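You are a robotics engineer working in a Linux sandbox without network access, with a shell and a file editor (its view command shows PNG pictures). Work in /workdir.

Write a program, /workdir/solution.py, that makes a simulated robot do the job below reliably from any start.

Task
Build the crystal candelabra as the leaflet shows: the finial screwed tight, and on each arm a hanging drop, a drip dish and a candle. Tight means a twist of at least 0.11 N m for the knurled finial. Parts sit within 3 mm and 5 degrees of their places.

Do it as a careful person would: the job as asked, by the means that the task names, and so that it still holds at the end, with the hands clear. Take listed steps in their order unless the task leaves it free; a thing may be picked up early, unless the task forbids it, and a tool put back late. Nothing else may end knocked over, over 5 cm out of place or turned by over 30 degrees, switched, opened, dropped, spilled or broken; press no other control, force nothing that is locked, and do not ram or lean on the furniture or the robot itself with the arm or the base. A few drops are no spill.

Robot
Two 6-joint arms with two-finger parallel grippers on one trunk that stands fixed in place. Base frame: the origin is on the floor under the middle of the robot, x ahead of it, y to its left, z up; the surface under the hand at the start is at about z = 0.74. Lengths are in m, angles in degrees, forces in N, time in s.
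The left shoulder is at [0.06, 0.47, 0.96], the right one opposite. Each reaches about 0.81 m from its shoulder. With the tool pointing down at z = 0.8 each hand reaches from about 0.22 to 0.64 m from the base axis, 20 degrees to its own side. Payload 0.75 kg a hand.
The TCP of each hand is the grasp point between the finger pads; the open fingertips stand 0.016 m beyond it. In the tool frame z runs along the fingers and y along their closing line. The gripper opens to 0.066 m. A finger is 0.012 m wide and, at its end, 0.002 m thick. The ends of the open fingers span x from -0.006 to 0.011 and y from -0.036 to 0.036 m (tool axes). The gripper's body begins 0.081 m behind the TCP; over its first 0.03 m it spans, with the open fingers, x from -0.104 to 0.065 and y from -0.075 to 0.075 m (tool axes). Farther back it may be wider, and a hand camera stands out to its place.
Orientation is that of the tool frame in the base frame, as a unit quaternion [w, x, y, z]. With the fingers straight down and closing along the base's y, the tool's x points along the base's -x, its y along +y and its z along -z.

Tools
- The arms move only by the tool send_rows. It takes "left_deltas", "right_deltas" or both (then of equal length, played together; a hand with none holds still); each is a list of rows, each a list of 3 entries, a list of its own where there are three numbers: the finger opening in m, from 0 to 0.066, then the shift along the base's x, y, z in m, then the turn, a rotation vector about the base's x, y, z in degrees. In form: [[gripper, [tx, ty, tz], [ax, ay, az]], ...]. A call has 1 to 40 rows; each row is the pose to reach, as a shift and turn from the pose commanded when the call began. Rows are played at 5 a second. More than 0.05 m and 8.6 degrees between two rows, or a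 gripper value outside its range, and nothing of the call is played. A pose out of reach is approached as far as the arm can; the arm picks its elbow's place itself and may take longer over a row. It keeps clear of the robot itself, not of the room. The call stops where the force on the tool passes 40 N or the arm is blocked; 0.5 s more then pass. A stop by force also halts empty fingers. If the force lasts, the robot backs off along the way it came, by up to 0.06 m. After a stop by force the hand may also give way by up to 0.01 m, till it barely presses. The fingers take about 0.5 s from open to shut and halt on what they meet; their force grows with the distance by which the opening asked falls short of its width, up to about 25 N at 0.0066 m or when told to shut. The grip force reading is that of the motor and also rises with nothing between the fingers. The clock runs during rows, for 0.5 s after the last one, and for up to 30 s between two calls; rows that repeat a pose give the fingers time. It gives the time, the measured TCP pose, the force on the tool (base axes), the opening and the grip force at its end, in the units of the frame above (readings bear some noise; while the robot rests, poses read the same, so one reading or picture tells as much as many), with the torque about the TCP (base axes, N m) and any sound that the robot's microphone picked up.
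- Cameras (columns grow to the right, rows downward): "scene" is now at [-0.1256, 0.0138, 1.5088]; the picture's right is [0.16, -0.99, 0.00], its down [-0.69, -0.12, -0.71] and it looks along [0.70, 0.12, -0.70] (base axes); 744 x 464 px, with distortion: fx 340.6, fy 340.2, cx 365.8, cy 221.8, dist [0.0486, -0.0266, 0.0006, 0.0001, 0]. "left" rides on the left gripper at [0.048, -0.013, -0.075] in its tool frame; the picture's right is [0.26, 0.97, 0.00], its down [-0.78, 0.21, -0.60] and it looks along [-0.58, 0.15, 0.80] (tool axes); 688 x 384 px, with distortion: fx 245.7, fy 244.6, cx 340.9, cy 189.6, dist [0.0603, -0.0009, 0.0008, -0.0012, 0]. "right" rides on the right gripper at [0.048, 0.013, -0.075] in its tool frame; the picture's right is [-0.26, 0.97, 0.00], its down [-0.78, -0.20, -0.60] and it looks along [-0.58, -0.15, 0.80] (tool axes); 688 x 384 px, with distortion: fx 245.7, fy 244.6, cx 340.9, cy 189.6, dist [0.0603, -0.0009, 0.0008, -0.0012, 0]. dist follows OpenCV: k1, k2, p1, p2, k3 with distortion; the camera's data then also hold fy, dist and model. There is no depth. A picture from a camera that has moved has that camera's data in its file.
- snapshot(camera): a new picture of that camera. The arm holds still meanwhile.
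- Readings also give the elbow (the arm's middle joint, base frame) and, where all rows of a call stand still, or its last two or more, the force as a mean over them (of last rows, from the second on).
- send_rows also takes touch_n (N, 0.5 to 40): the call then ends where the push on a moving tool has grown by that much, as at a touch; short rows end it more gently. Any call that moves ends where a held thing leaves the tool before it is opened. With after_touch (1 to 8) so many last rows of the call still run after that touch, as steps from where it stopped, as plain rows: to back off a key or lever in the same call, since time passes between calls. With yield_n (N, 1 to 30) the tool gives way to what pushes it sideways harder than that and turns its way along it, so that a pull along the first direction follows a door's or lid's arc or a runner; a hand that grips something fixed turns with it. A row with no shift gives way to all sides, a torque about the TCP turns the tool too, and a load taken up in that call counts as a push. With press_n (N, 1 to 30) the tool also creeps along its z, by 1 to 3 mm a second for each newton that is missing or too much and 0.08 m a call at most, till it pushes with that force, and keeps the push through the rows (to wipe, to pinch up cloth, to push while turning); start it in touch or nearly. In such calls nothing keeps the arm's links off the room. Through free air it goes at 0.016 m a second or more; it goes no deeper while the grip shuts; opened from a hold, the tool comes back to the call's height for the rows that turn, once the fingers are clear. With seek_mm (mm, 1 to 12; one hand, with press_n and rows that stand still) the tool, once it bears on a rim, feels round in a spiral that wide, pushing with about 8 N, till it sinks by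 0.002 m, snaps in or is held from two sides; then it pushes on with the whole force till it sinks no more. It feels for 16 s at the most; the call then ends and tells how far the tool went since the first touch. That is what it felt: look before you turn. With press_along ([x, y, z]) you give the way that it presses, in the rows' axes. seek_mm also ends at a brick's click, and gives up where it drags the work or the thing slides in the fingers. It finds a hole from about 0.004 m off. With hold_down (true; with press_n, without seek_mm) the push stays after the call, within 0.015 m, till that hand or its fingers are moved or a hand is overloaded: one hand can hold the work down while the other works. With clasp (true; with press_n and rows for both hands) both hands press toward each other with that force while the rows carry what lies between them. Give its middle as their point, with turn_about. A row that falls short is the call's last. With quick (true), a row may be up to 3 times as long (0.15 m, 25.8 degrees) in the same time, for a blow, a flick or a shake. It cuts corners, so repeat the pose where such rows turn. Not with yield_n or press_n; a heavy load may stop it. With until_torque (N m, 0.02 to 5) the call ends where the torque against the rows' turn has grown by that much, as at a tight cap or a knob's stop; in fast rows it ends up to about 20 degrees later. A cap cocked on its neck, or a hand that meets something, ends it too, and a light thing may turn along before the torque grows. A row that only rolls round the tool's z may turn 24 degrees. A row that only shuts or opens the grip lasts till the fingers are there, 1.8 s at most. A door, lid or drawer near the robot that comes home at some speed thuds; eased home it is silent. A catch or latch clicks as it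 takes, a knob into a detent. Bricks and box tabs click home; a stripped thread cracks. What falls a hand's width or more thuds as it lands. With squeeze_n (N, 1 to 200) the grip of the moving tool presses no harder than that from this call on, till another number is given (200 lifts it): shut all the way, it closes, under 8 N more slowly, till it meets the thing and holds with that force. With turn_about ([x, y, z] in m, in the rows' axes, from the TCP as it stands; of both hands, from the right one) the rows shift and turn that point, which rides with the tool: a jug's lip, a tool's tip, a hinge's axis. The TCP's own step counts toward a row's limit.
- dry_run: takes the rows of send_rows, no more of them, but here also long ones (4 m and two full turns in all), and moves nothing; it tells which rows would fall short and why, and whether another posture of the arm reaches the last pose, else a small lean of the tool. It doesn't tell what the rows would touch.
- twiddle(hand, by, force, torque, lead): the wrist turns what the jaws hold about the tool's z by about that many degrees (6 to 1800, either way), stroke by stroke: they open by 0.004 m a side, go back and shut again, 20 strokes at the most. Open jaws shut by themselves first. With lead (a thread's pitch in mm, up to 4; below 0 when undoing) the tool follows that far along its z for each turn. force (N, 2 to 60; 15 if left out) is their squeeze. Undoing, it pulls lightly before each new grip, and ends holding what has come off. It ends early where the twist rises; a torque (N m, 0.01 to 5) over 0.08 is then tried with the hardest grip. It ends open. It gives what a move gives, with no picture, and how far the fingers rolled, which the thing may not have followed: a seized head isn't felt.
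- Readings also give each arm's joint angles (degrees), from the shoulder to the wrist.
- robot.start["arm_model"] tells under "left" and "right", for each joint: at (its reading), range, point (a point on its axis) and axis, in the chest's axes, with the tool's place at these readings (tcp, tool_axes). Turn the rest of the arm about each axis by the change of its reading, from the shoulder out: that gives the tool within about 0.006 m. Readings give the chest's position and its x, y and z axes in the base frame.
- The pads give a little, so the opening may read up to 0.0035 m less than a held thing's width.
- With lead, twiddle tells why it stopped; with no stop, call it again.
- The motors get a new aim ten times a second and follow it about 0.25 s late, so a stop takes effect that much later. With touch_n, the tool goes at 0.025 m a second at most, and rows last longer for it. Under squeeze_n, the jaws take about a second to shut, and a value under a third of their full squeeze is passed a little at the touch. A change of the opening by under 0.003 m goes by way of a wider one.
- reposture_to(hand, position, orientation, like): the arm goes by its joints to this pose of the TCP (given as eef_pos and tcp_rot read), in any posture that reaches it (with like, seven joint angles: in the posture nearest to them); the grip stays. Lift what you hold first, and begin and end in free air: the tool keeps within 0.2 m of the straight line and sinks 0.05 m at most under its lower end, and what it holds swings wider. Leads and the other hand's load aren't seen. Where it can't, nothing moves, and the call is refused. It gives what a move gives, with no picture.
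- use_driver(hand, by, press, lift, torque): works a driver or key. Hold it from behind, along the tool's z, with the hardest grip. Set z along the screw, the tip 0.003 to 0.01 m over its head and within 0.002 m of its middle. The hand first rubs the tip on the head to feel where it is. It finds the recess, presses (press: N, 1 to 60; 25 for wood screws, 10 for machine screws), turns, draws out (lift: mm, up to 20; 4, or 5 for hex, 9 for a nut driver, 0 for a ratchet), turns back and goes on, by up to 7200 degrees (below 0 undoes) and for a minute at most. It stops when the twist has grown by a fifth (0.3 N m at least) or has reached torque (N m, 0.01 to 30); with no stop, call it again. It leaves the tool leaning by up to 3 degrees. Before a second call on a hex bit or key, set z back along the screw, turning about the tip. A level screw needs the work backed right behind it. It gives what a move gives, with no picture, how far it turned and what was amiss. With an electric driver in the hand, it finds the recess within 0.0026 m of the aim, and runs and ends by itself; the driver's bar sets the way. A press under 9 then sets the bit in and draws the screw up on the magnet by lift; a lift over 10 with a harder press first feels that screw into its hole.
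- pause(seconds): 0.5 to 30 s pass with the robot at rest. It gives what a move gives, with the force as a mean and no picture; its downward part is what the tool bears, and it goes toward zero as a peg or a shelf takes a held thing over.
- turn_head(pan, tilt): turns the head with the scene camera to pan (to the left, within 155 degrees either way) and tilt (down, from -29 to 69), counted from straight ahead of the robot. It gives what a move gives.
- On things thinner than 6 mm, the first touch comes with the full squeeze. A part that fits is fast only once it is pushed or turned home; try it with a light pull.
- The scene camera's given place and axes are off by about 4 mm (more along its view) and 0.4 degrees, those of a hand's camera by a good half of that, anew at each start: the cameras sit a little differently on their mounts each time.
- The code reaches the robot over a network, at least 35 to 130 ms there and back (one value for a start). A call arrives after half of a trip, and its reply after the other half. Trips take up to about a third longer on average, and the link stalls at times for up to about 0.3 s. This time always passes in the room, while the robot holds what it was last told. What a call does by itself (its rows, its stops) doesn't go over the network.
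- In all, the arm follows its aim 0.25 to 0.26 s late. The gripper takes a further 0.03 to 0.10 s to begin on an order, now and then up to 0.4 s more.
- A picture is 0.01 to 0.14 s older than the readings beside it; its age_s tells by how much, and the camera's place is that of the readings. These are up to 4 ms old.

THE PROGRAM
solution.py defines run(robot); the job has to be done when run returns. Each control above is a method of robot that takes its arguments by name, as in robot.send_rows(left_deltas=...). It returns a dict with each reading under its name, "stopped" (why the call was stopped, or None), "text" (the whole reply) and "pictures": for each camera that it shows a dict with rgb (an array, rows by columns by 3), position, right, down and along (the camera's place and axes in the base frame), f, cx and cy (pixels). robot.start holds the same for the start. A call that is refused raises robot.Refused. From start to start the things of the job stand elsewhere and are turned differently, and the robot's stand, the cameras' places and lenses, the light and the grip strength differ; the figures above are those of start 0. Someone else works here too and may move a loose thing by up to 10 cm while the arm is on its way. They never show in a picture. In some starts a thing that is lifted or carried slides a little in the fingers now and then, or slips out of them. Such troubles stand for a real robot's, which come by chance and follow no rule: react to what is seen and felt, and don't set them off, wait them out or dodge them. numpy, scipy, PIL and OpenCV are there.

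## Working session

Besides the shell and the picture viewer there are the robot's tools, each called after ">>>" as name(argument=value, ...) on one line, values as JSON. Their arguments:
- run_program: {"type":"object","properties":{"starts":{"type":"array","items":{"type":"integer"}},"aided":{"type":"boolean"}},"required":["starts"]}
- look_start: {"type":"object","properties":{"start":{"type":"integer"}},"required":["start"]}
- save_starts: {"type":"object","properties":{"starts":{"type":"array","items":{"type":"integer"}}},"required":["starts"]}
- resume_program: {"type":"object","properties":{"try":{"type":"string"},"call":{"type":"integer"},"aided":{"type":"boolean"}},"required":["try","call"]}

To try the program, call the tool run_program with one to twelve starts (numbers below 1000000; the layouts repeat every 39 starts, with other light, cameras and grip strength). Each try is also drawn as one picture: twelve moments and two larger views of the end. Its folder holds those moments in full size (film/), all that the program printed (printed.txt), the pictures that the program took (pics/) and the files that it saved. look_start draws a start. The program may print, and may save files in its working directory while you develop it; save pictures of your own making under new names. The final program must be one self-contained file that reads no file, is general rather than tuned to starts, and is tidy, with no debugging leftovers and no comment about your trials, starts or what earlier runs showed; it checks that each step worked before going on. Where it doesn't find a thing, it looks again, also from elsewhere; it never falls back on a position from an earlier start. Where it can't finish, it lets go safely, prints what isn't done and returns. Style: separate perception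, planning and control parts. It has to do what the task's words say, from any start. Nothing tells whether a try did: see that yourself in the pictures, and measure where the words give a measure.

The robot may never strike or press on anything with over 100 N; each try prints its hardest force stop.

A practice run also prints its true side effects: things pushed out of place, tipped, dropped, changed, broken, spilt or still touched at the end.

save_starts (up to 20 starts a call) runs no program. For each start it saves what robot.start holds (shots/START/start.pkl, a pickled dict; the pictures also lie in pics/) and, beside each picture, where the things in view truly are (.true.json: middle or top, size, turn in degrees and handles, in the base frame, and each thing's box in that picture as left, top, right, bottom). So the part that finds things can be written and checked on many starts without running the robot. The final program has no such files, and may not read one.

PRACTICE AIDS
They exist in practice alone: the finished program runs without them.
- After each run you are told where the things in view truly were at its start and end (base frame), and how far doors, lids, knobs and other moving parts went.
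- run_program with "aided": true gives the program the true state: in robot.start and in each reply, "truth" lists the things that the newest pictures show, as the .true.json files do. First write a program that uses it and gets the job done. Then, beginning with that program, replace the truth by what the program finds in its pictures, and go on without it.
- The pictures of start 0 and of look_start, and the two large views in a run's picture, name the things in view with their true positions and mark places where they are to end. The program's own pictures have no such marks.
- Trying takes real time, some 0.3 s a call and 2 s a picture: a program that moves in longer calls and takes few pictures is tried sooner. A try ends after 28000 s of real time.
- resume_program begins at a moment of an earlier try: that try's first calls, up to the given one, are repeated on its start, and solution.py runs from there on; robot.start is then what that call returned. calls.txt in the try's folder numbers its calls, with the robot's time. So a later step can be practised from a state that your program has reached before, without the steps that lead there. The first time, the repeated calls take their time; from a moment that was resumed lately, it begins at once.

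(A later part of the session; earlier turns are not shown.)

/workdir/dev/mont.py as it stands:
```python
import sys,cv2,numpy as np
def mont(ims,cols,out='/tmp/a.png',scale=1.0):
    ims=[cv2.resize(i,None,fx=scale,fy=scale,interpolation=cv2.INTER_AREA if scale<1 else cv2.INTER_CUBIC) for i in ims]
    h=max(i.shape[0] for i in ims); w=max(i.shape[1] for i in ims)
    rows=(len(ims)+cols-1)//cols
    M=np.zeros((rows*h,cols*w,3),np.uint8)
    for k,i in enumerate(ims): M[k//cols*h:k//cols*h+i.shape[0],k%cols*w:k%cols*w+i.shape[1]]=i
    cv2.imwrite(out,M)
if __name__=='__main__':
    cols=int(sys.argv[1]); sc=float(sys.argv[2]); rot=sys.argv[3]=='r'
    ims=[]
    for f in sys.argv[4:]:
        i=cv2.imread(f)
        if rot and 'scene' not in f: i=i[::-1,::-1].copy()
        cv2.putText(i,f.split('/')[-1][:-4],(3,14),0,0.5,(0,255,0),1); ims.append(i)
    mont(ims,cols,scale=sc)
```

>>> run_program(starts=[1056,1058,1059,1060,1070,1072,1073,1075,1078,1080,1082,1083], aided=false)

```text
start 1056: the program ran to its end; ended at 1810 s after 711 calls; force stops 0; side effects: none; picture: runs/028_start1056/film.png
truly, at the start (base frame, m): candelabra stand middle [0.451, 0.193, 0.857], turned -11.0 degrees; scroll arm middle [0.355, 0.431, 0.804], turned -87.0 degrees; crystal drop middle [0.319, -0.092, 0.794], turned -94.0 degrees; pink drip dish middle [0.552, -0.323, 0.754], turned 5.0 degrees; cream candle middle [0.529, -0.105, 0.815], turned -94.0 degrees; scroll arm middle [0.455, 0.436, 0.804], turned -87.0 degrees; crystal drop middle [0.315, -0.172, 0.794], turned -94.0 degrees; pink drip dish middle [0.352, 0.016, 0.747], turned -40.0 degrees; cream candle middle [0.524, -0.184, 0.815], turned -94.0 degrees; scroll arm middle [0.561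, 0.575, 0.768], turned -126.0 degrees; crystal drop middle [0.31, -0.251, 0.794], turned -94.0 degrees; pink drip dish middle [0.435, -0.143, 0.761], turned -96.0 degrees; cream candle middle [0.519, -0.264, 0.815], turned -94.0 degrees; pink glass column middle [0.638, 0.419, 0.792], turned 139.0 degrees; knurled finial middle [0.414, 0.623, 0.753], turned 172.0 degrees; candle board middle [0.424, -0.178, 0.764], turned -94.0 degrees
truly, at the end (base frame, m): candelabra stand middle [0.451, 0.193, 0.857], turned -11.0 degrees; scroll arm middle [0.468, 0.284, 0.875], turned 79.0 degrees; crystal drop middle [0.479, 0.34, 0.847], turned -137.0 degrees; pink drip dish middle [0.532, 0.122, 0.896], turned -141.0 degrees; cream candle middle [0.346, 0.157, 0.953], turned 29.0 degrees; scroll arm middle [0.363, 0.163, 0.875], turned -161.0 degrees; crystal drop middle [0.31, 0.144, 0.846], turned -53.0 degrees; pink drip dish middle [0.472, 0.299, 0.896], turned 21.0 degrees; cream candle middle [0.47, 0.302, 0.953], turned 135.0 degrees; scroll arm middle [0.52, 0.132, 0.876], turned -41.0 degrees; crystal drop middle [0.564, 0.094, 0.846], turned -155.0 degrees; pink drip dish middle [0.349, 0.158, 0.896], turned -6.0 degrees; cream candle middle [0.532, 0.12, 0.953], turned -110.0 degrees; pink glass column middle [0.451, 0.193, 0.91], turned -146.0 degrees; knurled finial middle [0.451, 0.193, 0.988], turned -166.0 degrees; chutney middle [0.36, -0.67, 0.771], turned -103.0 degrees
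The candelabra is built.

start 1058: the program ran to its end; ended at 1761 s after 728 calls; force stops 0; side effects: none; picture: runs/028_start1058/film.png
truly, at the start (base frame, m): candelabra stand middle [0.387, 0.092, 0.857], turned 87.0 degrees; scroll arm middle [0.341, 0.346, 0.804], turned -94.0 degrees; crystal drop middle [0.32, -0.16, 0.794], turned -94.0 degrees; pink drip dish middle [0.387, -0.139, 0.761], turned 110.0 degrees; cream candle middle [0.53, -0.175, 0.815], turned -94.0 degrees; scroll arm middle [0.441, 0.34, 0.804], turned -94.0 degrees; crystal drop middle [0.315, -0.239, 0.794], turned -94.0 degrees; pink drip dish middle [0.46, -0.267, 0.761], turned 146.0 degrees; cream candle middle [0.524, -0.255, 0.815], turned -94.0 degrees; scroll arm middle [0.532, 0.443, 0.791], turned 79.0 degrees; crystal drop middle [0.309, -0.319, 0.794], turned -94.0 degrees; pink drip dish middle [0.415, -0.393, 0.751], turned 89.0 degrees; cream candle middle [0.518, -0.335, 0.815], turned -94.0 degrees; pink glass column middle [0.602, 0.198, 0.792], turned 129.0 degrees; knurled finial middle [0.62, 0.353, 0.765], turned 116.0 degrees; candle board middle [0.424, -0.247, 0.764], turned -94.0 degrees
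truly, at the end (base frame, m): candelabra stand middle [0.386, 0.092, 0.857], turned 87.0 degrees; scroll arm middle [0.429, 0.009, 0.875], turned -63.0 degrees; crystal drop middle [0.237, 0.098, 0.847], turned -79.0 degrees; pink drip dish middle [0.279, 0.096, 0.896], turned 34.0 degrees; cream candle middle [0.436, -0.006, 0.953], turned -60.0 degrees; scroll arm middle [0.294, 0.096, 0.875], turned 177.0 degrees; crystal drop middle [0.456, -0.041, 0.846], turned 38.0 degrees; pink drip dish middle [0.445, 0.183, 0.896], turned 9.0 degrees; cream candle middle [0.276, 0.096, 0.953], turned 47.0 degrees; scroll arm middle [0.436, 0.17, 0.875], turned 57.0 degrees; crystal drop middle [0.468, 0.218, 0.847], turned -174.0 degrees; pink drip dish middle [0.436, -0.003, 0.896], turned -126.0 degrees; cream candle middle [0.445, 0.185, 0.953], turned 144.0 degrees; pink glass column middle [0.387, 0.092, 0.91], turned 58.0 degrees; knurled finial middle [0.386, 0.092, 0.988], turned 90.0 degrees; arm board middle [0.443, 0.377, 0.764], turned -94.0 degrees
The candelabra is built.

start 1059: the program ran to its end; ended at 1858 s after 763 calls; force stops 0; side effects: none; picture: runs/028_start1059/film.png
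truly, at the start (base frame, m): candelabra stand middle [0.502, 0.117, 0.857], turned -9.0 degrees; scroll arm middle [0.364, 0.401, 0.804], turned -89.0 degrees; crystal drop middle [0.367, -0.087, 0.794], turned -93.0 degrees; pink drip dish middle [0.42, -0.389, 0.747], turned -138.0 degrees; cream candle middle [0.577, -0.096, 0.815], turned -93.0 degrees; scroll arm middle [0.412, 0.478, 0.77], turned -62.0 degrees; crystal drop middle [0.364, -0.167, 0.794], turned -93.0 degrees; pink drip dish middle [0.433, -0.207, 0.761], turned -159.0 degrees; cream candle middle [0.573, -0.176, 0.815], turned -93.0 degrees; scroll arm middle [0.568, 0.437, 0.793], turned 82.0 degrees; crystal drop middle [0.361, -0.247, 0.794], turned -93.0 degrees; pink drip dish middle [0.668, -0.213, 0.747], turned -33.0 degrees; cream candle middle [0.57, -0.256, 0.815], turned -93.0 degrees; pink glass column middle [0.431, 0.26, 0.792], turned 148.0 degrees; knurled finial middle [0.341, 0.521, 0.779], turned -77.0 degrees; candle board middle [0.474, -0.171, 0.764], turned -93.0 degrees
truly, at the end (base frame, m): candelabra stand middle [0.397, 0.158, 0.857], turned -7.0 degrees; scroll arm middle [0.471, 0.102, 0.875], turned -37.0 degrees; crystal drop middle [0.259, 0.101, 0.846], turned -80.0 degrees; pink drip dish middle [0.298, 0.116, 0.896], turned 8.0 degrees; cream candle middle [0.41, 0.267, 0.953], turned 122.0 degrees; scroll arm middle [0.312, 0.122, 0.875], turned -157.0 degrees; crystal drop middle [0.415, 0.306, 0.847], turned -138.0 degrees; pink drip dish middle [0.482, 0.093, 0.896], turned 160.0 degrees; cream candle middle [0.295, 0.115, 0.953], turned -85.0 degrees; scroll arm middle [0.408, 0.25, 0.876], turned 83.0 degrees; crystal drop middle [0.516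, 0.067, 0.846], turned 26.0 degrees; pink drip dish middle [0.41, 0.266, 0.896], turned -107.0 degrees; cream candle middle [0.484, 0.091, 0.953], turned -140.0 degrees; pink glass column middle [0.396, 0.158, 0.91], turned 92.0 degrees; knurled finial middle [0.397, 0.158, 0.988], turned 53.0 degrees; arm board middle [0.463, 0.44, 0.764], turned -89.0 degrees
The candelabra is built.

start 1060: the program ran to its end; ended at 1810 s after 738 calls; force stops 0; side effects: none; picture: runs/028_start1060/film.png
truly, at the start (base frame, m): candelabra stand middle [0.385, 0.06, 0.857], turned -92.0 degrees; scroll arm middle [0.405, 0.6, 0.768], turned -127.0 degrees; crystal drop middle [0.346, -0.077, 0.794], turned -90.0 degrees; pink drip dish middle [0.586, 0.114, 0.747], turned -47.0 degrees; cream candle middle [0.557, -0.076, 0.815], turned -90.0 degrees; scroll arm middle [0.427, 0.484, 0.804], turned -104.0 degrees; crystal drop middle [0.347, -0.157, 0.794], turned -90.0 degrees; pink drip dish middle [0.49, -0.186, 0.761], turned -114.0 degrees; cream candle middle [0.557, -0.156, 0.815], turned -90.0 degrees; scroll arm middle [0.533, 0.481, 0.8], turned -103.0 degrees; crystal drop middle [0.348, -0.237, 0.794], turned -90.0 degrees; pink drip dish middle [0.55, -0.33, 0.747], turned 163.0 degrees; cream candle middle [0.557, -0.236, 0.815], turned -90.0 degrees; pink glass column middle [0.325, 0.296, 0.792], turned -135.0 degrees; knurled finial middle [0.588, 0.596, 0.779], turned 106.0 degrees; candle board middle [0.457, -0.156, 0.764], turned -90.0 degrees
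truly, at the end (base frame, m): candelabra stand middle [0.385, 0.06, 0.857], turned -92.0 degrees; scroll arm middle [0.341, 0.142, 0.875], turned 118.0 degrees; crystal drop middle [0.314, 0.192, 0.846], turned -173.0 degrees; pink drip dish middle [0.334, 0.155, 0.896], turned -79.0 degrees; cream candle middle [0.495, 0.053, 0.953], turned -89.0 degrees; scroll arm middle [0.477, 0.056, 0.876], turned -2.0 degrees; crystal drop middle [0.307, -0.067, 0.846], turned -63.0 degrees; pink drip dish middle [0.328, -0.033, 0.896], turned 30.0 degrees; cream candle middle [0.333, 0.157, 0.953], turned -135.0 degrees; scroll arm middle [0.336, -0.019, 0.875], turned -122.0 degrees; crystal drop middle [0.534, 0.056, 0.847], turned -115.0 degrees; pink drip dish middle [0.492, 0.055, 0.896], turned -109.0 degrees; cream candle middle [0.327, -0.034, 0.953], turned -134.0 degrees; pink glass column middle [0.385, 0.061, 0.91], turned 5.0 degrees; knurled finial middle [0.385, 0.06, 0.988], turned 133.0 degrees; chutney middle [0.36, -0.67, 0.771], turned -103.0 degrees
The candelabra is built.

start 1070: the program ran to its end; ended at 1852 s after 751 calls; force stops 0; side effects: none; picture: runs/028_start1070/film.png
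truly, at the start (base frame, m): candelabra stand middle [0.483, 0.116, 0.857], turned 118.0 degrees; scroll arm middle [0.346, 0.417, 0.804], turned -82.0 degrees; crystal drop middle [0.319, -0.136, 0.794], turned -91.0 degrees; pink drip dish middle [0.309, 0.181, 0.747], turned -18.0 degrees; cream candle middle [0.53, -0.141, 0.815], turned -91.0 degrees; scroll arm middle [0.457, 0.381, 0.768], turned 72.0 degrees; crystal drop middle [0.318, -0.216, 0.794], turned -91.0 degrees; pink drip dish middle [0.34, -0.062, 0.747], turned -96.0 degrees; cream candle middle [0.528, -0.221, 0.815], turned -91.0 degrees; scroll arm middle [0.544, 0.444, 0.804], turned -82.0 degrees; crystal drop middle [0.316, -0.296, 0.794], turned -91.0 degrees; pink drip dish middle [0.431, -0.251, 0.761], turned 10.0 degrees; cream candle middle [0.525, -0.301, 0.815], turned -91.0 degrees; pink glass column middle [0.534, 0.554, 0.806], turned 159.0 degrees; knurled finial middle [0.595, 0.472, 0.779], turned -89.0 degrees; candle board middle [0.428, -0.218, 0.764], turned -91.0 degrees
truly, at the end (base frame, m): candelabra stand middle [0.358, 0.065, 0.857], turned 118.0 degrees; scroll arm middle [0.437, 0.016, 0.875], turned -32.0 degrees; crystal drop middle [0.227, -0.006, 0.846], turned -55.0 degrees; pink drip dish middle [0.263, 0.015, 0.896], turned -73.0 degrees; cream candle middle [0.451, 0.007, 0.953], turned -13.0 degrees; scroll arm middle [0.277, 0.022, 0.875], turned -152.0 degrees; crystal drop middle [0.485, -0.015, 0.846], turned -140.0 degrees; pink drip dish middle [0.36, 0.173, 0.896], turned -57.0 degrees; cream candle middle [0.261, 0.013, 0.953], turned 47.0 degrees; scroll arm middle [0.361, 0.158, 0.876], turned 88.0 degrees; crystal drop middle [0.362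, 0.214, 0.847], turned 176.0 degrees; pink drip dish middle [0.449, 0.008, 0.896], turned 156.0 degrees; cream candle middle [0.361, 0.175, 0.953], turned -12.0 degrees; pink glass column middle [0.358, 0.066, 0.91], turned 102.0 degrees; knurled finial middle [0.358, 0.065, 0.988], turned -23.0 degrees; arm board middle [0.44, 0.467, 0.764], turned -82.0 degrees
Trying again, as the dish is not where it seemed to be.
The candelabra is built.

start 1072: the program ran to its end; ended at 1877 s after 786 calls; force stops 0; side effects: none; picture: runs/028_start1072/film.png
truly, at the start (base frame, m): candelabra stand middle [0.356, -0.03, 0.857], turned 17.0 degrees; scroll arm middle [0.289, 0.318, 0.804], turned -85.0 degrees; crystal drop middle [0.275, -0.214, 0.794], turned -90.0 degrees; pink drip dish middle [0.527, -0.098, 0.747], turned -81.0 degrees; cream candle middle [0.485, -0.212, 0.815], turned -90.0 degrees; scroll arm middle [0.389, 0.326, 0.804], turned -85.0 degrees; crystal drop middle [0.276, -0.294, 0.794], turned -90.0 degrees; pink drip dish middle [0.298, -0.461, 0.747], turned 5.0 degrees; cream candle middle [0.486, -0.292, 0.815], turned -90.0 degrees; scroll arm middle [0.489, 0.334, 0.804], turned -85.0 degrees; crystal drop middle [0.277, -0.374, 0.794], turned -90.0 degrees; pink drip dish middle [0.578, -0.337, 0.747], turned -17.0 degrees; cream candle middle [0.486, -0.372, 0.815], turned -90.0 degrees; pink glass column middle [0.429, 0.508, 0.792], turned 100.0 degrees; knurled finial middle [0.251, 0.455, 0.779], turned -94.0 degrees; candle board middle [0.386, -0.293, 0.764], turned -90.0 degrees
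truly, at the end (base frame, m): candelabra stand middle [0.356, -0.03, 0.857], turned 17.0 degrees; scroll arm middle [0.294, -0.098, 0.875], turned -133.0 degrees; crystal drop middle [0.255, -0.14, 0.847], turned -46.0 degrees; pink drip dish middle [0.324, 0.073, 0.887], turned -127.0 degrees; cream candle middle [0.464, -0.055, 0.953], turned -41.0 degrees; scroll arm middle [0.447, -0.051, 0.875], turned -13.0 degrees; crystal drop middle [0.503, -0.064, 0.846], turned 94.0 degrees; pink drip dish middle [0.462, -0.054, 0.896], turned -128.0 degrees; cream candle middle [0.323, 0.074, 0.953], turned 4.0 degrees; scroll arm middle [0.329, 0.058, 0.875], turned 107.0 degrees; crystal drop middle [0.312, 0.112, 0.846], turned -165.0 degrees; pink drip dish middle [0.284, -0.11, 0.896], turned 24.0 degrees; cream candle middle [0.281, -0.111, 0.953], turned 72.0 degrees; pink glass column middle [0.356, -0.03, 0.91], turned 4.0 degrees; knurled finial middle [0.356, -0.03, 0.988], turned 45.0 degrees; arm board middle [0.386, 0.363, 0.764], turned -85.0 degrees
Trying again, as the right arm stopped: stopped in row 12 (right hand): the held thing left the tool; the commanded pose is now the measured one.
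Trying again, as the drop has left the fingers.
A dish goes in no farther; it may not sit quite right.
The candelabra is built.

start 1073: the program ran to its end; ended at 1805 s after 752 calls; force stops 0; side effects: none; picture: runs/028_start1073/film.png
truly, at the start (base frame, m): candelabra stand middle [0.46, -0.031, 0.857], turned -89.0 degrees; scroll arm middle [0.344, 0.297, 0.804], turned -86.0 degrees; crystal drop middle [0.324, -0.176, 0.794], turned -90.0 degrees; pink drip dish middle [0.422, -0.438, 0.747], turned 107.0 degrees; cream candle middle [0.535, -0.175, 0.815], turned -90.0 degrees; scroll arm middle [0.412, 0.397, 0.77], turned 73.0 degrees; crystal drop middle [0.326, -0.256, 0.794], turned -90.0 degrees; pink drip dish middle [0.307, 0.039, 0.747], turned 173.0 degrees; cream candle middle [0.535, -0.255, 0.815], turned -90.0 degrees; scroll arm middle [0.543, 0.31, 0.804], turned -86.0 degrees; crystal drop middle [0.326, -0.336, 0.794], turned -90.0 degrees; pink drip dish middle [0.39, -0.333, 0.761], turned -11.0 degrees; cream candle middle [0.535, -0.335, 0.815], turned -90.0 degrees; pink glass column middle [0.38, 0.565, 0.792], turned 52.0 degrees; knurled finial middle [0.644, 0.308, 0.753], turned 93.0 degrees; candle board middle [0.435, -0.255, 0.764], turned -90.0 degrees
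truly, at the end (base frame, m): candelabra stand middle [0.363, 0.071, 0.857], turned -91.0 degrees; scroll arm middle [0.317, 0.151, 0.876], turned 119.0 degrees; crystal drop middle [0.287, -0.058, 0.846], turned -132.0 degrees; pink drip dish middle [0.472, 0.068, 0.896], turned 153.0 degrees; cream candle middle [0.307, -0.023, 0.953], turned 26.0 degrees; scroll arm middle [0.456, 0.069, 0.876], turned -1.0 degrees; pink drip dish middle [0.309, 0.164, 0.896], turned -132.0 degrees; cream candle middle [0.474, 0.068, 0.953], turned 29.0 degrees; scroll arm middle [0.316, -0.009, 0.875], turned -121.0 degrees; crystal drop middle [0.29, 0.201, 0.847], turned 10.0 degrees; pink drip dish middle [0.309, -0.022, 0.896], turned -145.0 degrees; cream candle middle [0.307, 0.165, 0.953], turned 1.0 degrees; pink glass column middle [0.363, 0.071, 0.91], turned 55.0 degrees; knurled finial middle [0.363, 0.071, 0.988], turned 147.0 degrees; arm board middle [0.441, 0.341, 0.764], turned -86.0 degrees; candle board middle [0.435, -0.255, 0.764], turned -90.0 degrees
The candelabra is built.

start 1075: the program ran to its end; ended at 1894 s after 770 calls; force stops 0; side effects: none; picture: runs/028_start1075/film.png
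truly, at the start (base frame, m): candelabra stand middle [0.37, 0.198, 0.857], turned 164.0 degrees; scroll arm middle [0.339, 0.424, 0.804], turned -95.0 degrees; crystal drop middle [0.348, -0.047, 0.794], turned -103.0 degrees; pink drip dish middle [0.394, -0.276, 0.755], turned 17.0 degrees; cream candle middle [0.553, -0.095, 0.815], turned -103.0 degrees; scroll arm middle [0.451, 0.354, 0.768], turned 57.0 degrees; crystal drop middle [0.331, -0.125, 0.794], turned -103.0 degrees; pink drip dish middle [0.585, 0.065, 0.747], turned 103.0 degrees; cream candle middle [0.535, -0.173, 0.815], turned -103.0 degrees; scroll arm middle [0.538, 0.408, 0.804], turned -95.0 degrees; crystal drop middle [0.312, -0.203, 0.794], turned -103.0 degrees; pink drip dish middle [0.615, -0.207, 0.751], turned 165.0 degrees; cream candle middle [0.516, -0.251, 0.815], turned -103.0 degrees; pink glass column middle [0.412, 0.535, 0.806], turned -9.0 degrees; knurled finial middle [0.598, 0.496, 0.779], turned 133.0 degrees; candle board middle [0.437, -0.15, 0.764], turned -103.0 degrees
truly, at the end (base frame, m): candelabra stand middle [0.37, 0.198, 0.857], turned 164.0 degrees; scroll arm middle [0.46, 0.221, 0.875], turned 14.0 degrees; pink drip dish middle [0.341, 0.095, 0.896], turned -122.0 degrees; cream candle middle [0.293, 0.278, 0.953], turned -147.0 degrees; scroll arm middle [0.345, 0.109, 0.875], turned -106.0 degrees; crystal drop middle [0.329, 0.055, 0.846], turned -61.0 degrees; pink drip dish middle [0.474, 0.225, 0.896], turned 107.0 degrees; cream candle middle [0.476, 0.226, 0.953], turned 82.0 degrees; scroll arm middle [0.306, 0.265, 0.875], turned 134.0 degrees; crystal drop middle [0.266, 0.305, 0.846], turned 31.0 degrees; pink drip dish middle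 [0.295, 0.276, 0.896], turned 167.0 degrees; cream candle middle [0.34, 0.092, 0.953], turned -106.0 degrees; pink glass column middle [0.369, 0.198, 0.91], turned -57.0 degrees; knurled finial middle [0.37, 0.198, 0.988], turned 138.0 degrees; chutney middle [0.36, -0.67, 0.771], turned -103.0 degrees; arm board middle [0.441, 0.453, 0.764], turned -95.0 degrees
Trying again, as the finial is not where it seemed to be.
The candelabra is built.

start 1078: the program ran to its end; ended at 1976 s after 839 calls; force stops 0; side effects: none; picture: runs/028_start1078/film.png
truly, at the start (base frame, m): candelabra stand middle [0.448, 0.062, 0.857], turned -8.0 degrees; scroll arm middle [0.289, 0.285, 0.804], turned -89.0 degrees; crystal drop middle [0.29, -0.197, 0.794], turned -91.0 degrees; pink drip dish middle [0.407, -0.095, 0.747], turned 92.0 degrees; cream candle middle [0.5, -0.199, 0.815], turned -91.0 degrees; scroll arm middle [0.389, 0.288, 0.804], turned -89.0 degrees; crystal drop middle [0.29, -0.277, 0.794], turned -91.0 degrees; pink drip dish middle [0.581, -0.372, 0.752], turned -115.0 degrees; cream candle middle [0.499, -0.279, 0.815], turned -91.0 degrees; scroll arm middle [0.489, 0.29, 0.804], turned -89.0 degrees; crystal drop middle [0.289, -0.357, 0.794], turned -91.0 degrees; pink drip dish middle [0.386, -0.476, 0.747], turned -134.0 degrees; cream candle middle [0.498, -0.359, 0.815], turned -91.0 degrees; pink glass column middle [0.547, 0.258, 0.806], turned 164.0 degrees; knurled finial middle [0.362, 0.487, 0.765], turned 108.0 degrees; arm board middle [0.388, 0.325, 0.764], turned -89.0 degrees
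truly, at the end (base frame, m): candelabra stand middle [0.378, 0.087, 0.857], turned -4.0 degrees; scroll arm middle [0.294, 0.047, 0.875], turned -154.0 degrees; crystal drop middle [0.244, 0.022, 0.846], turned 60.0 degrees; pink drip dish middle [0.386, 0.196, 0.896], turned 18.0 degrees; cream candle middle [0.279, 0.039, 0.953], turned 52.0 degrees; scroll arm middle [0.454, 0.035, 0.875], turned -34.0 degrees; crystal drop middle [0.388, 0.236, 0.847], turned 3.0 degrees; pink drip dish middle [0.281, 0.04, 0.896], turned -50.0 degrees; cream candle middle [0.468, 0.024, 0.953], turned 21.0 degrees; scroll arm middle [0.385, 0.179, 0.876], turned 86.0 degrees; crystal drop middle [0.502, 0.003, 0.846], turned 97.0 degrees; pink drip dish middle [0.467, 0.025, 0.896], turned 65.0 degrees; cream candle middle [0.385, 0.197, 0.953], turned -158.0 degrees; pink glass column middle [0.378, 0.087, 0.91], turned 46.0 degrees; knurled finial middle [0.378, 0.087, 0.988], turned -104.0 degrees; arm board middle [0.388, 0.325, 0.764], turned -89.0 degrees
Trying again, as the fingers missed the stand.
Trying again, as the finial is not where it seemed to be.
Trying again, as the candle does not find its opening.
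The candelabra is built.

start 1080: the program ran to its end; ended at 1769 s after 739 calls; force stops 0; side effects: none; picture: runs/028_start1080/film.png
truly, at the start (base frame, m): candelabra stand middle [0.522, 0.157, 0.857], turned 94.0 degrees; scroll arm middle [0.317, 0.362, 0.804], turned -91.0 degrees; crystal drop middle [0.303, -0.101, 0.794], turned -90.0 degrees; pink drip dish middle [0.372, 0.199, 0.747], turned -55.0 degrees; cream candle middle [0.514, -0.099, 0.815], turned -90.0 degrees; scroll arm middle [0.399, 0.378, 0.78], turned -106.0 degrees; crystal drop middle [0.305, -0.181, 0.794], turned -90.0 degrees; pink drip dish middle [0.332, -0.036, 0.752], turned 43.0 degrees; cream candle middle [0.514, -0.179, 0.815], turned -90.0 degrees; scroll arm middle [0.517, 0.357, 0.804], turned -91.0 degrees; crystal drop middle [0.305, -0.261, 0.794], turned -90.0 degrees; pink drip dish middle [0.449, -0.076, 0.761], turned -59.0 degrees; cream candle middle [0.515, -0.259, 0.815], turned -90.0 degrees; pink glass column middle [0.527, 0.59, 0.792], turned 172.0 degrees; knurled finial middle [0.376, 0.574, 0.765], turned -126.0 degrees; candle board middle [0.414, -0.18, 0.764], turned -90.0 degrees
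truly, at the end (base frame, m): candelabra stand middle [0.407, 0.08, 0.857], turned 99.0 degrees; scroll arm middle [0.44, 0.166, 0.876], turned 69.0 degrees; crystal drop middle [0.259, 0.057, 0.846], turned 79.0 degrees; pink drip dish middle [0.445, 0.181, 0.896], turned -160.0 degrees; cream candle middle [0.446, 0.182, 0.953], turned -85.0 degrees; scroll arm middle [0.464, 0.007, 0.875], turned -51.0 degrees; crystal drop middle [0.461, 0.219, 0.847], turned -114.0 degrees; pink drip dish middle [0.301, 0.064, 0.896], turned -7.0 degrees; cream candle middle [0.475, -0.007, 0.953], turned -156.0 degrees; scroll arm middle [0.315, 0.066, 0.875], turned -171.0 degrees; crystal drop middle [0.501, -0.038, 0.846], turned -118.0 degrees; pink drip dish middle [0.474, -0.005, 0.896], turned 44.0 degrees; cream candle middle [0.298, 0.063, 0.953], turned -65.0 degrees; pink glass column middle [0.407, 0.079, 0.91], turned 24.0 degrees; knurled finial middle [0.407, 0.08, 0.988], turned -77.0 degrees; arm board middle [0.418, 0.397, 0.764], turned -91.0 degrees
Trying again, as the fingers missed the arm.
The candelabra is built.

start 1082: the program ran to its end; ended at 2321 s after 928 calls; force stops 0; side effects: none; picture: runs/028_start1082/film.png
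truly, at the start (base frame, m): candelabra stand middle [0.488, 0.023, 0.857], turned 139.0 degrees; scroll arm middle [0.319, 0.371, 0.804], turned -97.0 degrees; crystal drop middle [0.339, -0.173, 0.794], turned -90.0 degrees; pink drip dish middle [0.329, -0.012, 0.747], turned 3.0 degrees; cream candle middle [0.55, -0.171, 0.815], turned -90.0 degrees; scroll arm middle [0.418, 0.358, 0.804], turned -97.0 degrees; crystal drop middle [0.341, -0.253, 0.794], turned -90.0 degrees; pink drip dish middle [0.467, -0.18, 0.761], turned -160.0 degrees; cream candle middle [0.55, -0.251, 0.815], turned -90.0 degrees; scroll arm middle [0.573, 0.331, 0.773], turned -116.0 degrees; crystal drop middle [0.341, -0.333, 0.794], turned -90.0 degrees; pink drip dish middle [0.461, -0.382, 0.756], turned -92.0 degrees; cream candle middle [0.551, -0.331, 0.815], turned -90.0 degrees; pink glass column middle [0.591, 0.474, 0.806], turned -8.0 degrees; knurled finial middle [0.345, 0.18, 0.765], turned -107.0 degrees; candle board middle [0.45, -0.252, 0.764], turned -90.0 degrees
truly, at the end (base frame, m): candelabra stand middle [0.37, 0.099, 0.857], turned 138.0 degrees; scroll arm middle [0.341, 0.187, 0.875], turned 108.0 degrees; crystal drop middle [0.271, -0.013, 0.847], turned -42.0 degrees; pink drip dish middle [0.337, 0.201, 0.896], turned -38.0 degrees; cream candle middle [0.296, 0.018, 0.953], turned -20.0 degrees; scroll arm middle [0.461, 0.08, 0.875], turned -12.0 degrees; crystal drop middle [0.324, 0.241, 0.846], turned 9.0 degrees; pink drip dish middle [0.476, 0.078, 0.896], turned -41.0 degrees; cream candle middle [0.478, 0.076, 0.953], turned 39.0 degrees; scroll arm middle [0.308, 0.031, 0.876], turned -132.0 degrees; crystal drop middle [0.516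, 0.069, 0.846], turned 49.0 degrees; pink drip dish middle [0.298, 0.02, 0.896], turned 93.0 degrees; cream candle middle [0.335, 0.203, 0.953], turned 0.0 degrees; pink glass column middle [0.37, 0.1, 0.91], turned 44.0 degrees; knurled finial middle [0.37, 0.099, 0.988], turned -124.0 degrees; arm board middle [0.423, 0.395, 0.764], turned -97.0 degrees
The candelabra is built.

start 1083: the program ran to its end; ended at 1748 s after 724 calls; force stops 0; side effects: none; picture: runs/028_start1083/film.png
truly, at the start (base frame, m): candelabra stand middle [0.46, 0.066, 0.857], turned 68.0 degrees; scroll arm middle [0.347, 0.327, 0.793], turned 75.0 degrees; crystal drop middle [0.305, -0.171, 0.794], turned -89.0 degrees; pink drip dish middle [0.404, -0.199, 0.761], turned -179.0 degrees; cream candle middle [0.515, -0.168, 0.815], turned -89.0 degrees; scroll arm middle [0.447, 0.302, 0.804], turned -91.0 degrees; crystal drop middle [0.307, -0.251, 0.794], turned -89.0 degrees; pink drip dish middle [0.525, -0.093, 0.747], turned 36.0 degrees; cream candle middle [0.516, -0.248, 0.815], turned -89.0 degrees; scroll arm middle [0.537, 0.283, 0.793], turned 82.0 degrees; crystal drop middle [0.307, -0.331, 0.794], turned -89.0 degrees; pink drip dish middle [0.425, -0.436, 0.747], turned 166.0 degrees; cream candle middle [0.517, -0.328, 0.815], turned -89.0 degrees; pink glass column middle [0.623, 0.353, 0.792], turned -51.0 degrees; knurled finial middle [0.486, 0.547, 0.765], turned -95.0 degrees; candle board middle [0.416, -0.249, 0.764], turned -89.0 degrees
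truly, at the end (base frame, m): candelabra stand middle [0.39, 0.111, 0.857], turned 69.0 degrees; scroll arm middle [0.404, 0.02, 0.875], turned -81.0 degrees; crystal drop middle [0.412, -0.037, 0.846], turned 24.0 degrees; pink drip dish middle [0.406, 0.005, 0.896], turned 103.0 degrees; cream candle middle [0.406, 0.003, 0.953], turned -53.0 degrees; scroll arm middle [0.303, 0.145, 0.876], turned 159.0 degrees; crystal drop middle [0.25, 0.166, 0.847], turned 7.0 degrees; pink drip dish middle [0.474, 0.178, 0.896], turned 66.0 degrees; cream candle middle [0.287, 0.15, 0.953], turned -12.0 degrees; scroll arm middle [0.462, 0.169, 0.875], turned 39.0 degrees; crystal drop middle [0.506, 0.205, 0.847], turned -105.0 degrees; pink drip dish middle [0.289, 0.15, 0.896], turned -95.0 degrees; cream candle middle [0.475, 0.181, 0.953], turned 147.0 degrees; pink glass column middle [0.39, 0.112, 0.91], turned 22.0 degrees; knurled finial middle [0.39, 0.111, 0.988], turned -68.0 degrees; arm board middle [0.448, 0.339, 0.764], turned -91.0 degrees
The candelabra is built.
```

```bash
cd /workdir && cmp solution.py backup/solution_028.py && echo same; ls runs/028_start1072/pics | grep png | tr '\n' ' ' | cut -c1-3500; cat runs/028_start1072/printed.txt
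```

```text
same
000_left.png 000_right.png 000_scene.png 008_scene.png 011_left.png 014_left.png 016_left.png 020_left.png 024_right.png 027_right.png 029_right.png 033_right.png 038_left.png 040_left.png 044_left.png 047_left.png 049_left.png 054_left.png 059_left.png 060_right.png 062_left.png 063_right.png 067_left.png 068_right.png 071_left.png 072_right.png 076_left.png 077_right.png 081_left.png 084_left.png 086_left.png 090_left.png 092_left.png 099_left.png 100_left.png 105_left.png 106_right.png 109_left.png 110_right.png 113_left.png 114_right.png 119_left.png 120_right.png 124_right.png 126_right.png 225_right.png 227_right.png 230_left.png 233_left.png 238_left.png 242_left.png 243_right.png 245_left.png 246_right.png 250_left.png 251_right.png 253_left.png 254_right.png 258_left.png 259_right.png 263_left.png 266_left.png 272_left.png 276_left.png 277_right.png 279_left.png 280_right.png 283_left.png 284_right.png 286_left.png 287_right.png 289_left.png 290_right.png 294_left.png 295_right.png 299_left.png 303_left.png 309_left.png 313_left.png 314_right.png 316_left.png 317_right.png 321_left.png 322_right.png 324_left.png 325_right.png 329_left.png 330_right.png 335_right.png 337_right.png 342_right.png 346_right.png 347_left.png 349_right.png 350_left.png 352_right.png 353_left.png 355_right.png 356_left.png 358_right.png 359_left.png 363_right.png 364_left.png 369_right.png 371_right.png 376_right.png 381_right.png 382_left.png 384_right.png 385_left.png 389_right.png 390_left.png 392_right.png 393_left.png 395_right.png 396_left.png 400_right.png 401_left.png 406_right.png 408_right.png 416_scene.png 418_right.png 420_right.png 422_right.png 425_right.png 427_right.png 431_right.png 433_right.png 435_left.png 438_left.png 446_left.png 447_right.png 451_left.png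 452_right.png 454_left.png 455_right.png 457_left.png 458_right.png 460_left.png 461_right.png 464_left.png 465_right.png 469_left.png 470_right.png 474_right.png 476_right.png 478_right.png 480_right.png 482_right.png 486_right.png 489_right.png 491_right.png 493_right.png 495_right.png 497_right.png 501_right.png 504_right.png 505_left.png 508_right.png 509_left.png 511_right.png 512_left.png 515_right.png 516_left.png 518_right.png 519_left.png 522_right.png 523_left.png 525_right.png 526_left.png 529_right.png 530_left.png 532_right.png 533_left.png 535_right.png 536_left.png 540_right.png 541_left.png 545_right.png 547_right.png 551_right.png 556_right.png 557_left.png 559_right.png 560_left.png 563_right.png 564_left.png 566_right.png 567_left.png 571_right.png 572_left.png 578_right.png 580_right.png 585_right.png 587_right.png 589_left.png 591_left.png 592_right.png 593_left.png 601_left.png 602_right.png 608_left.png 609_right.png 611_left.png 612_right.png 615_left.png 616_right.png 618_left.png 619_right.png 623_left.png 624_right.png 627_left.png 629_left.png 631_left.png 634_left.png 636_left.png 638_left.png 643_left.png 644_right.png 646_left.png 647_right.png 651_left.png 652_right.png 655_left.png 657_left.png 659_left.png 661_left.png 665_left.png 667_left.png 672_left.png 673_right.png 675_left.png 676_right.png 680_left.png 681_right.png 684_left.png 686_left.png 688_left.png 690_left.png 693_left.png 695_left.png 702_left.png 703_right.png 705_left.png 706_right.png 710_left.png 711_right.png 714_left.png 716_left.png 718_left.png 720_left.png 723_right.png 725_right.png 730_right.png 733_right.png 734_left.png 736_right.png 737_left.png 741_right.png 742_l
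Trying again, as the right arm stopped: stopped in row 12 (right hand): the held thing left the tool; the commanded pose is now the measured one.
Trying again, as the drop has left the fingers.
A dish goes in no farther; it may not sit quite right.
The candelabra is built.
```

```bash
cd /workdir && export OMP_NUM_THREADS=1; for r in 1073 1075; do ls runs/028_start$r/pics/*.png | tail -8 | xargs -n1 basename | tr '\n' ' '; echo; done; python dev/mont.py 3 0.8 r $(ls runs/028_start1073/pics/*.png | tail -6) $(ls runs/028_start1075/pics/*.png | tail -6); cp /tmp/a.png /tmp/b.png; cd runs/028_start1072/pics; python ../../../dev/mont.py 3 0.8 r 474_right.png 476_right.png 478_right.png 480_right.png 482_right.png 486_right.png 489_right.png 491_right.png 493_right.png 495_right.png 497_right.png 501_right.png
```

```text
790_left.png 792_left.png 794_left.png 796_left.png 800_right.png 802_right.png 806_left.png 808_left.png 
814_left.png 815_right.png 819_left.png 821_left.png 823_left.png 825_left.png 828_left.png 830_left.png 
```

View /tmp/b.png

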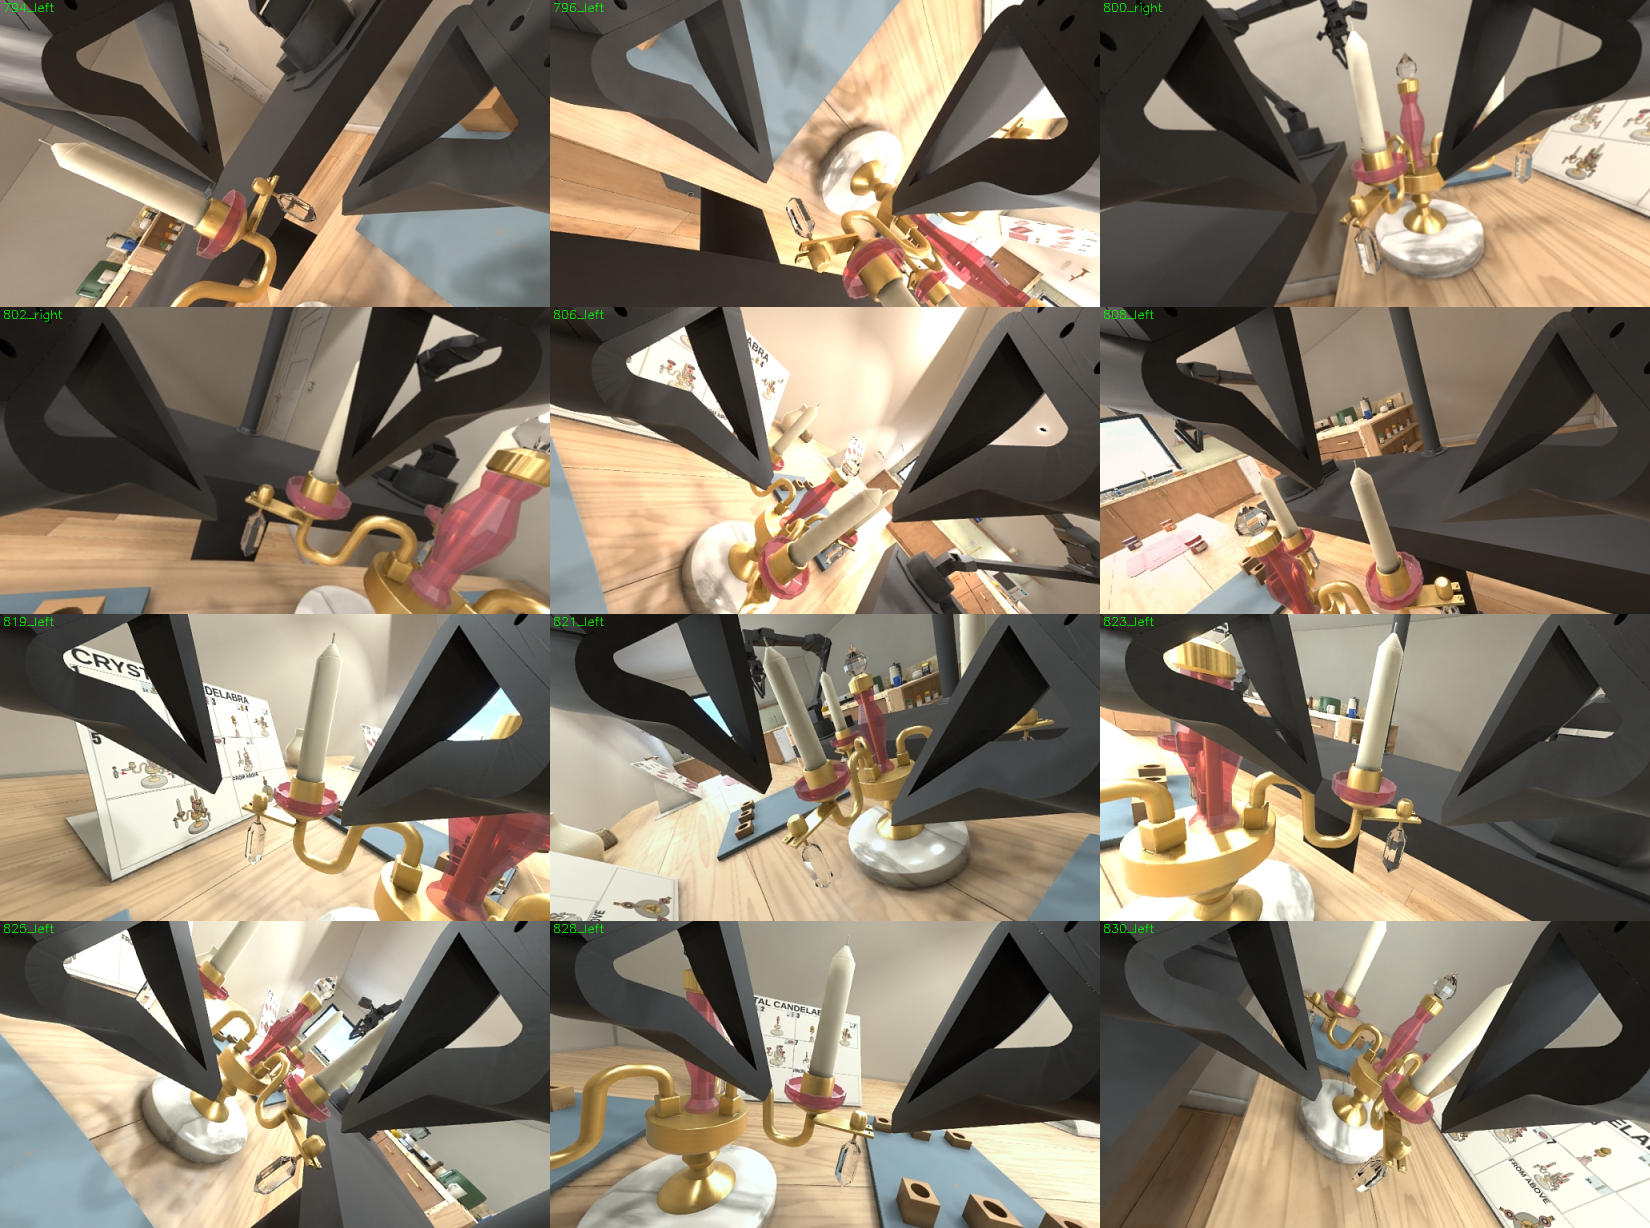

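View /tmp/a.png

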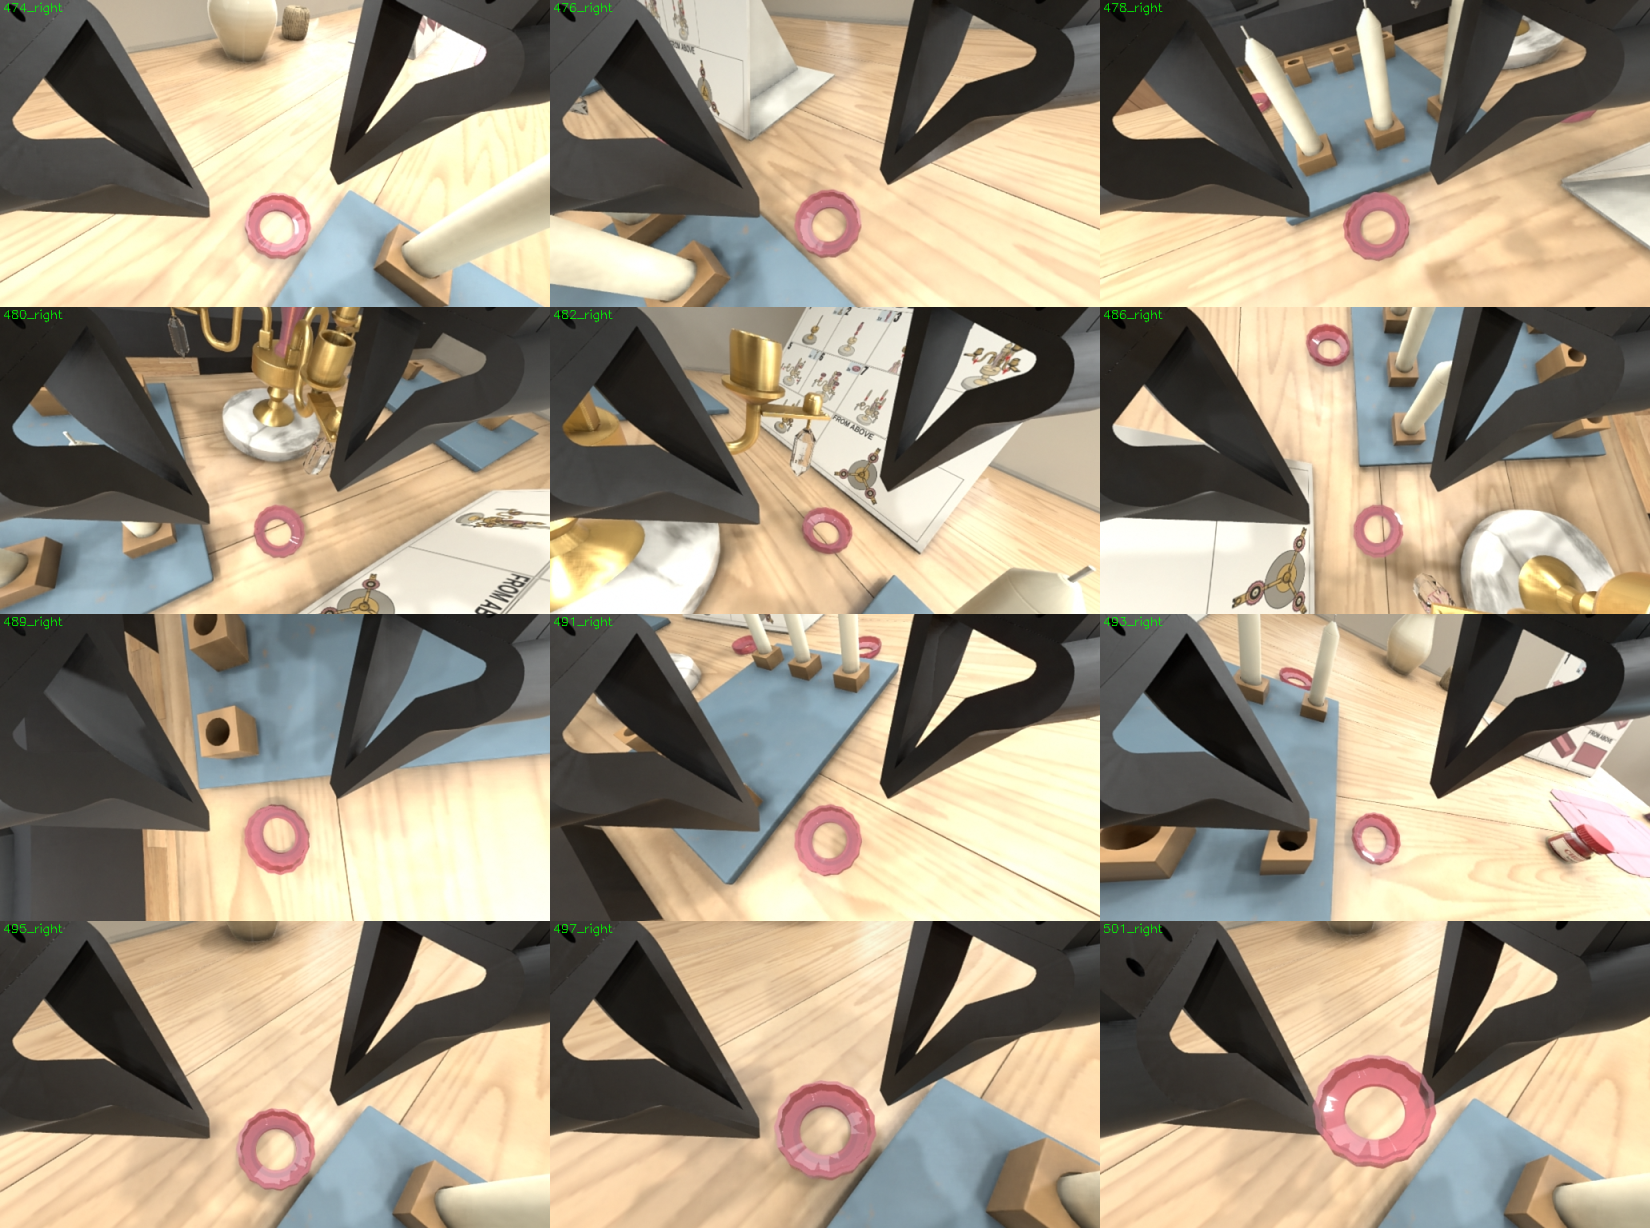

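```bash
cd /workdir/runs/028_start1072/pics; ls *.png | tail -45 | tr '\n' ' '
```

```text
745_left.png 747_right.png 748_left.png 752_right.png 753_left.png 756_right.png 758_right.png 763_right.png 766_right.png 767_left.png 769_right.png 770_left.png 773_right.png 774_left.png 776_right.png 777_left.png 779_right.png 780_left.png 784_right.png 785_left.png 789_right.png 791_right.png 795_right.png 799_right.png 800_left.png 802_right.png 803_left.png 805_right.png 806_left.png 809_right.png 810_left.png 813_right.png 814_left.png 816_right.png 817_left.png 819_right.png 820_left.png 824_right.png 825_left.png 828_right.png 831_right.png 836_left.png 839_left.png 842_right.png 845_right.png 
```

```bash
cd /workdir/runs/028_start1072/pics; python ../../../dev/mont.py 4 0.62 r 578_right.png 580_right.png 585_right.png 587_right.png 589_left.png 591_left.png 592_right.png 593_left.png 601_left.png 602_right.png 608_left.png 609_right.png 611_left.png 612_right.png 615_left.png 616_right.png 618_left.png 619_right.png 623_left.png 624_right.png 627_left.png 629_left.png 631_left.png 634_left.png
```

```text
(no output)
```

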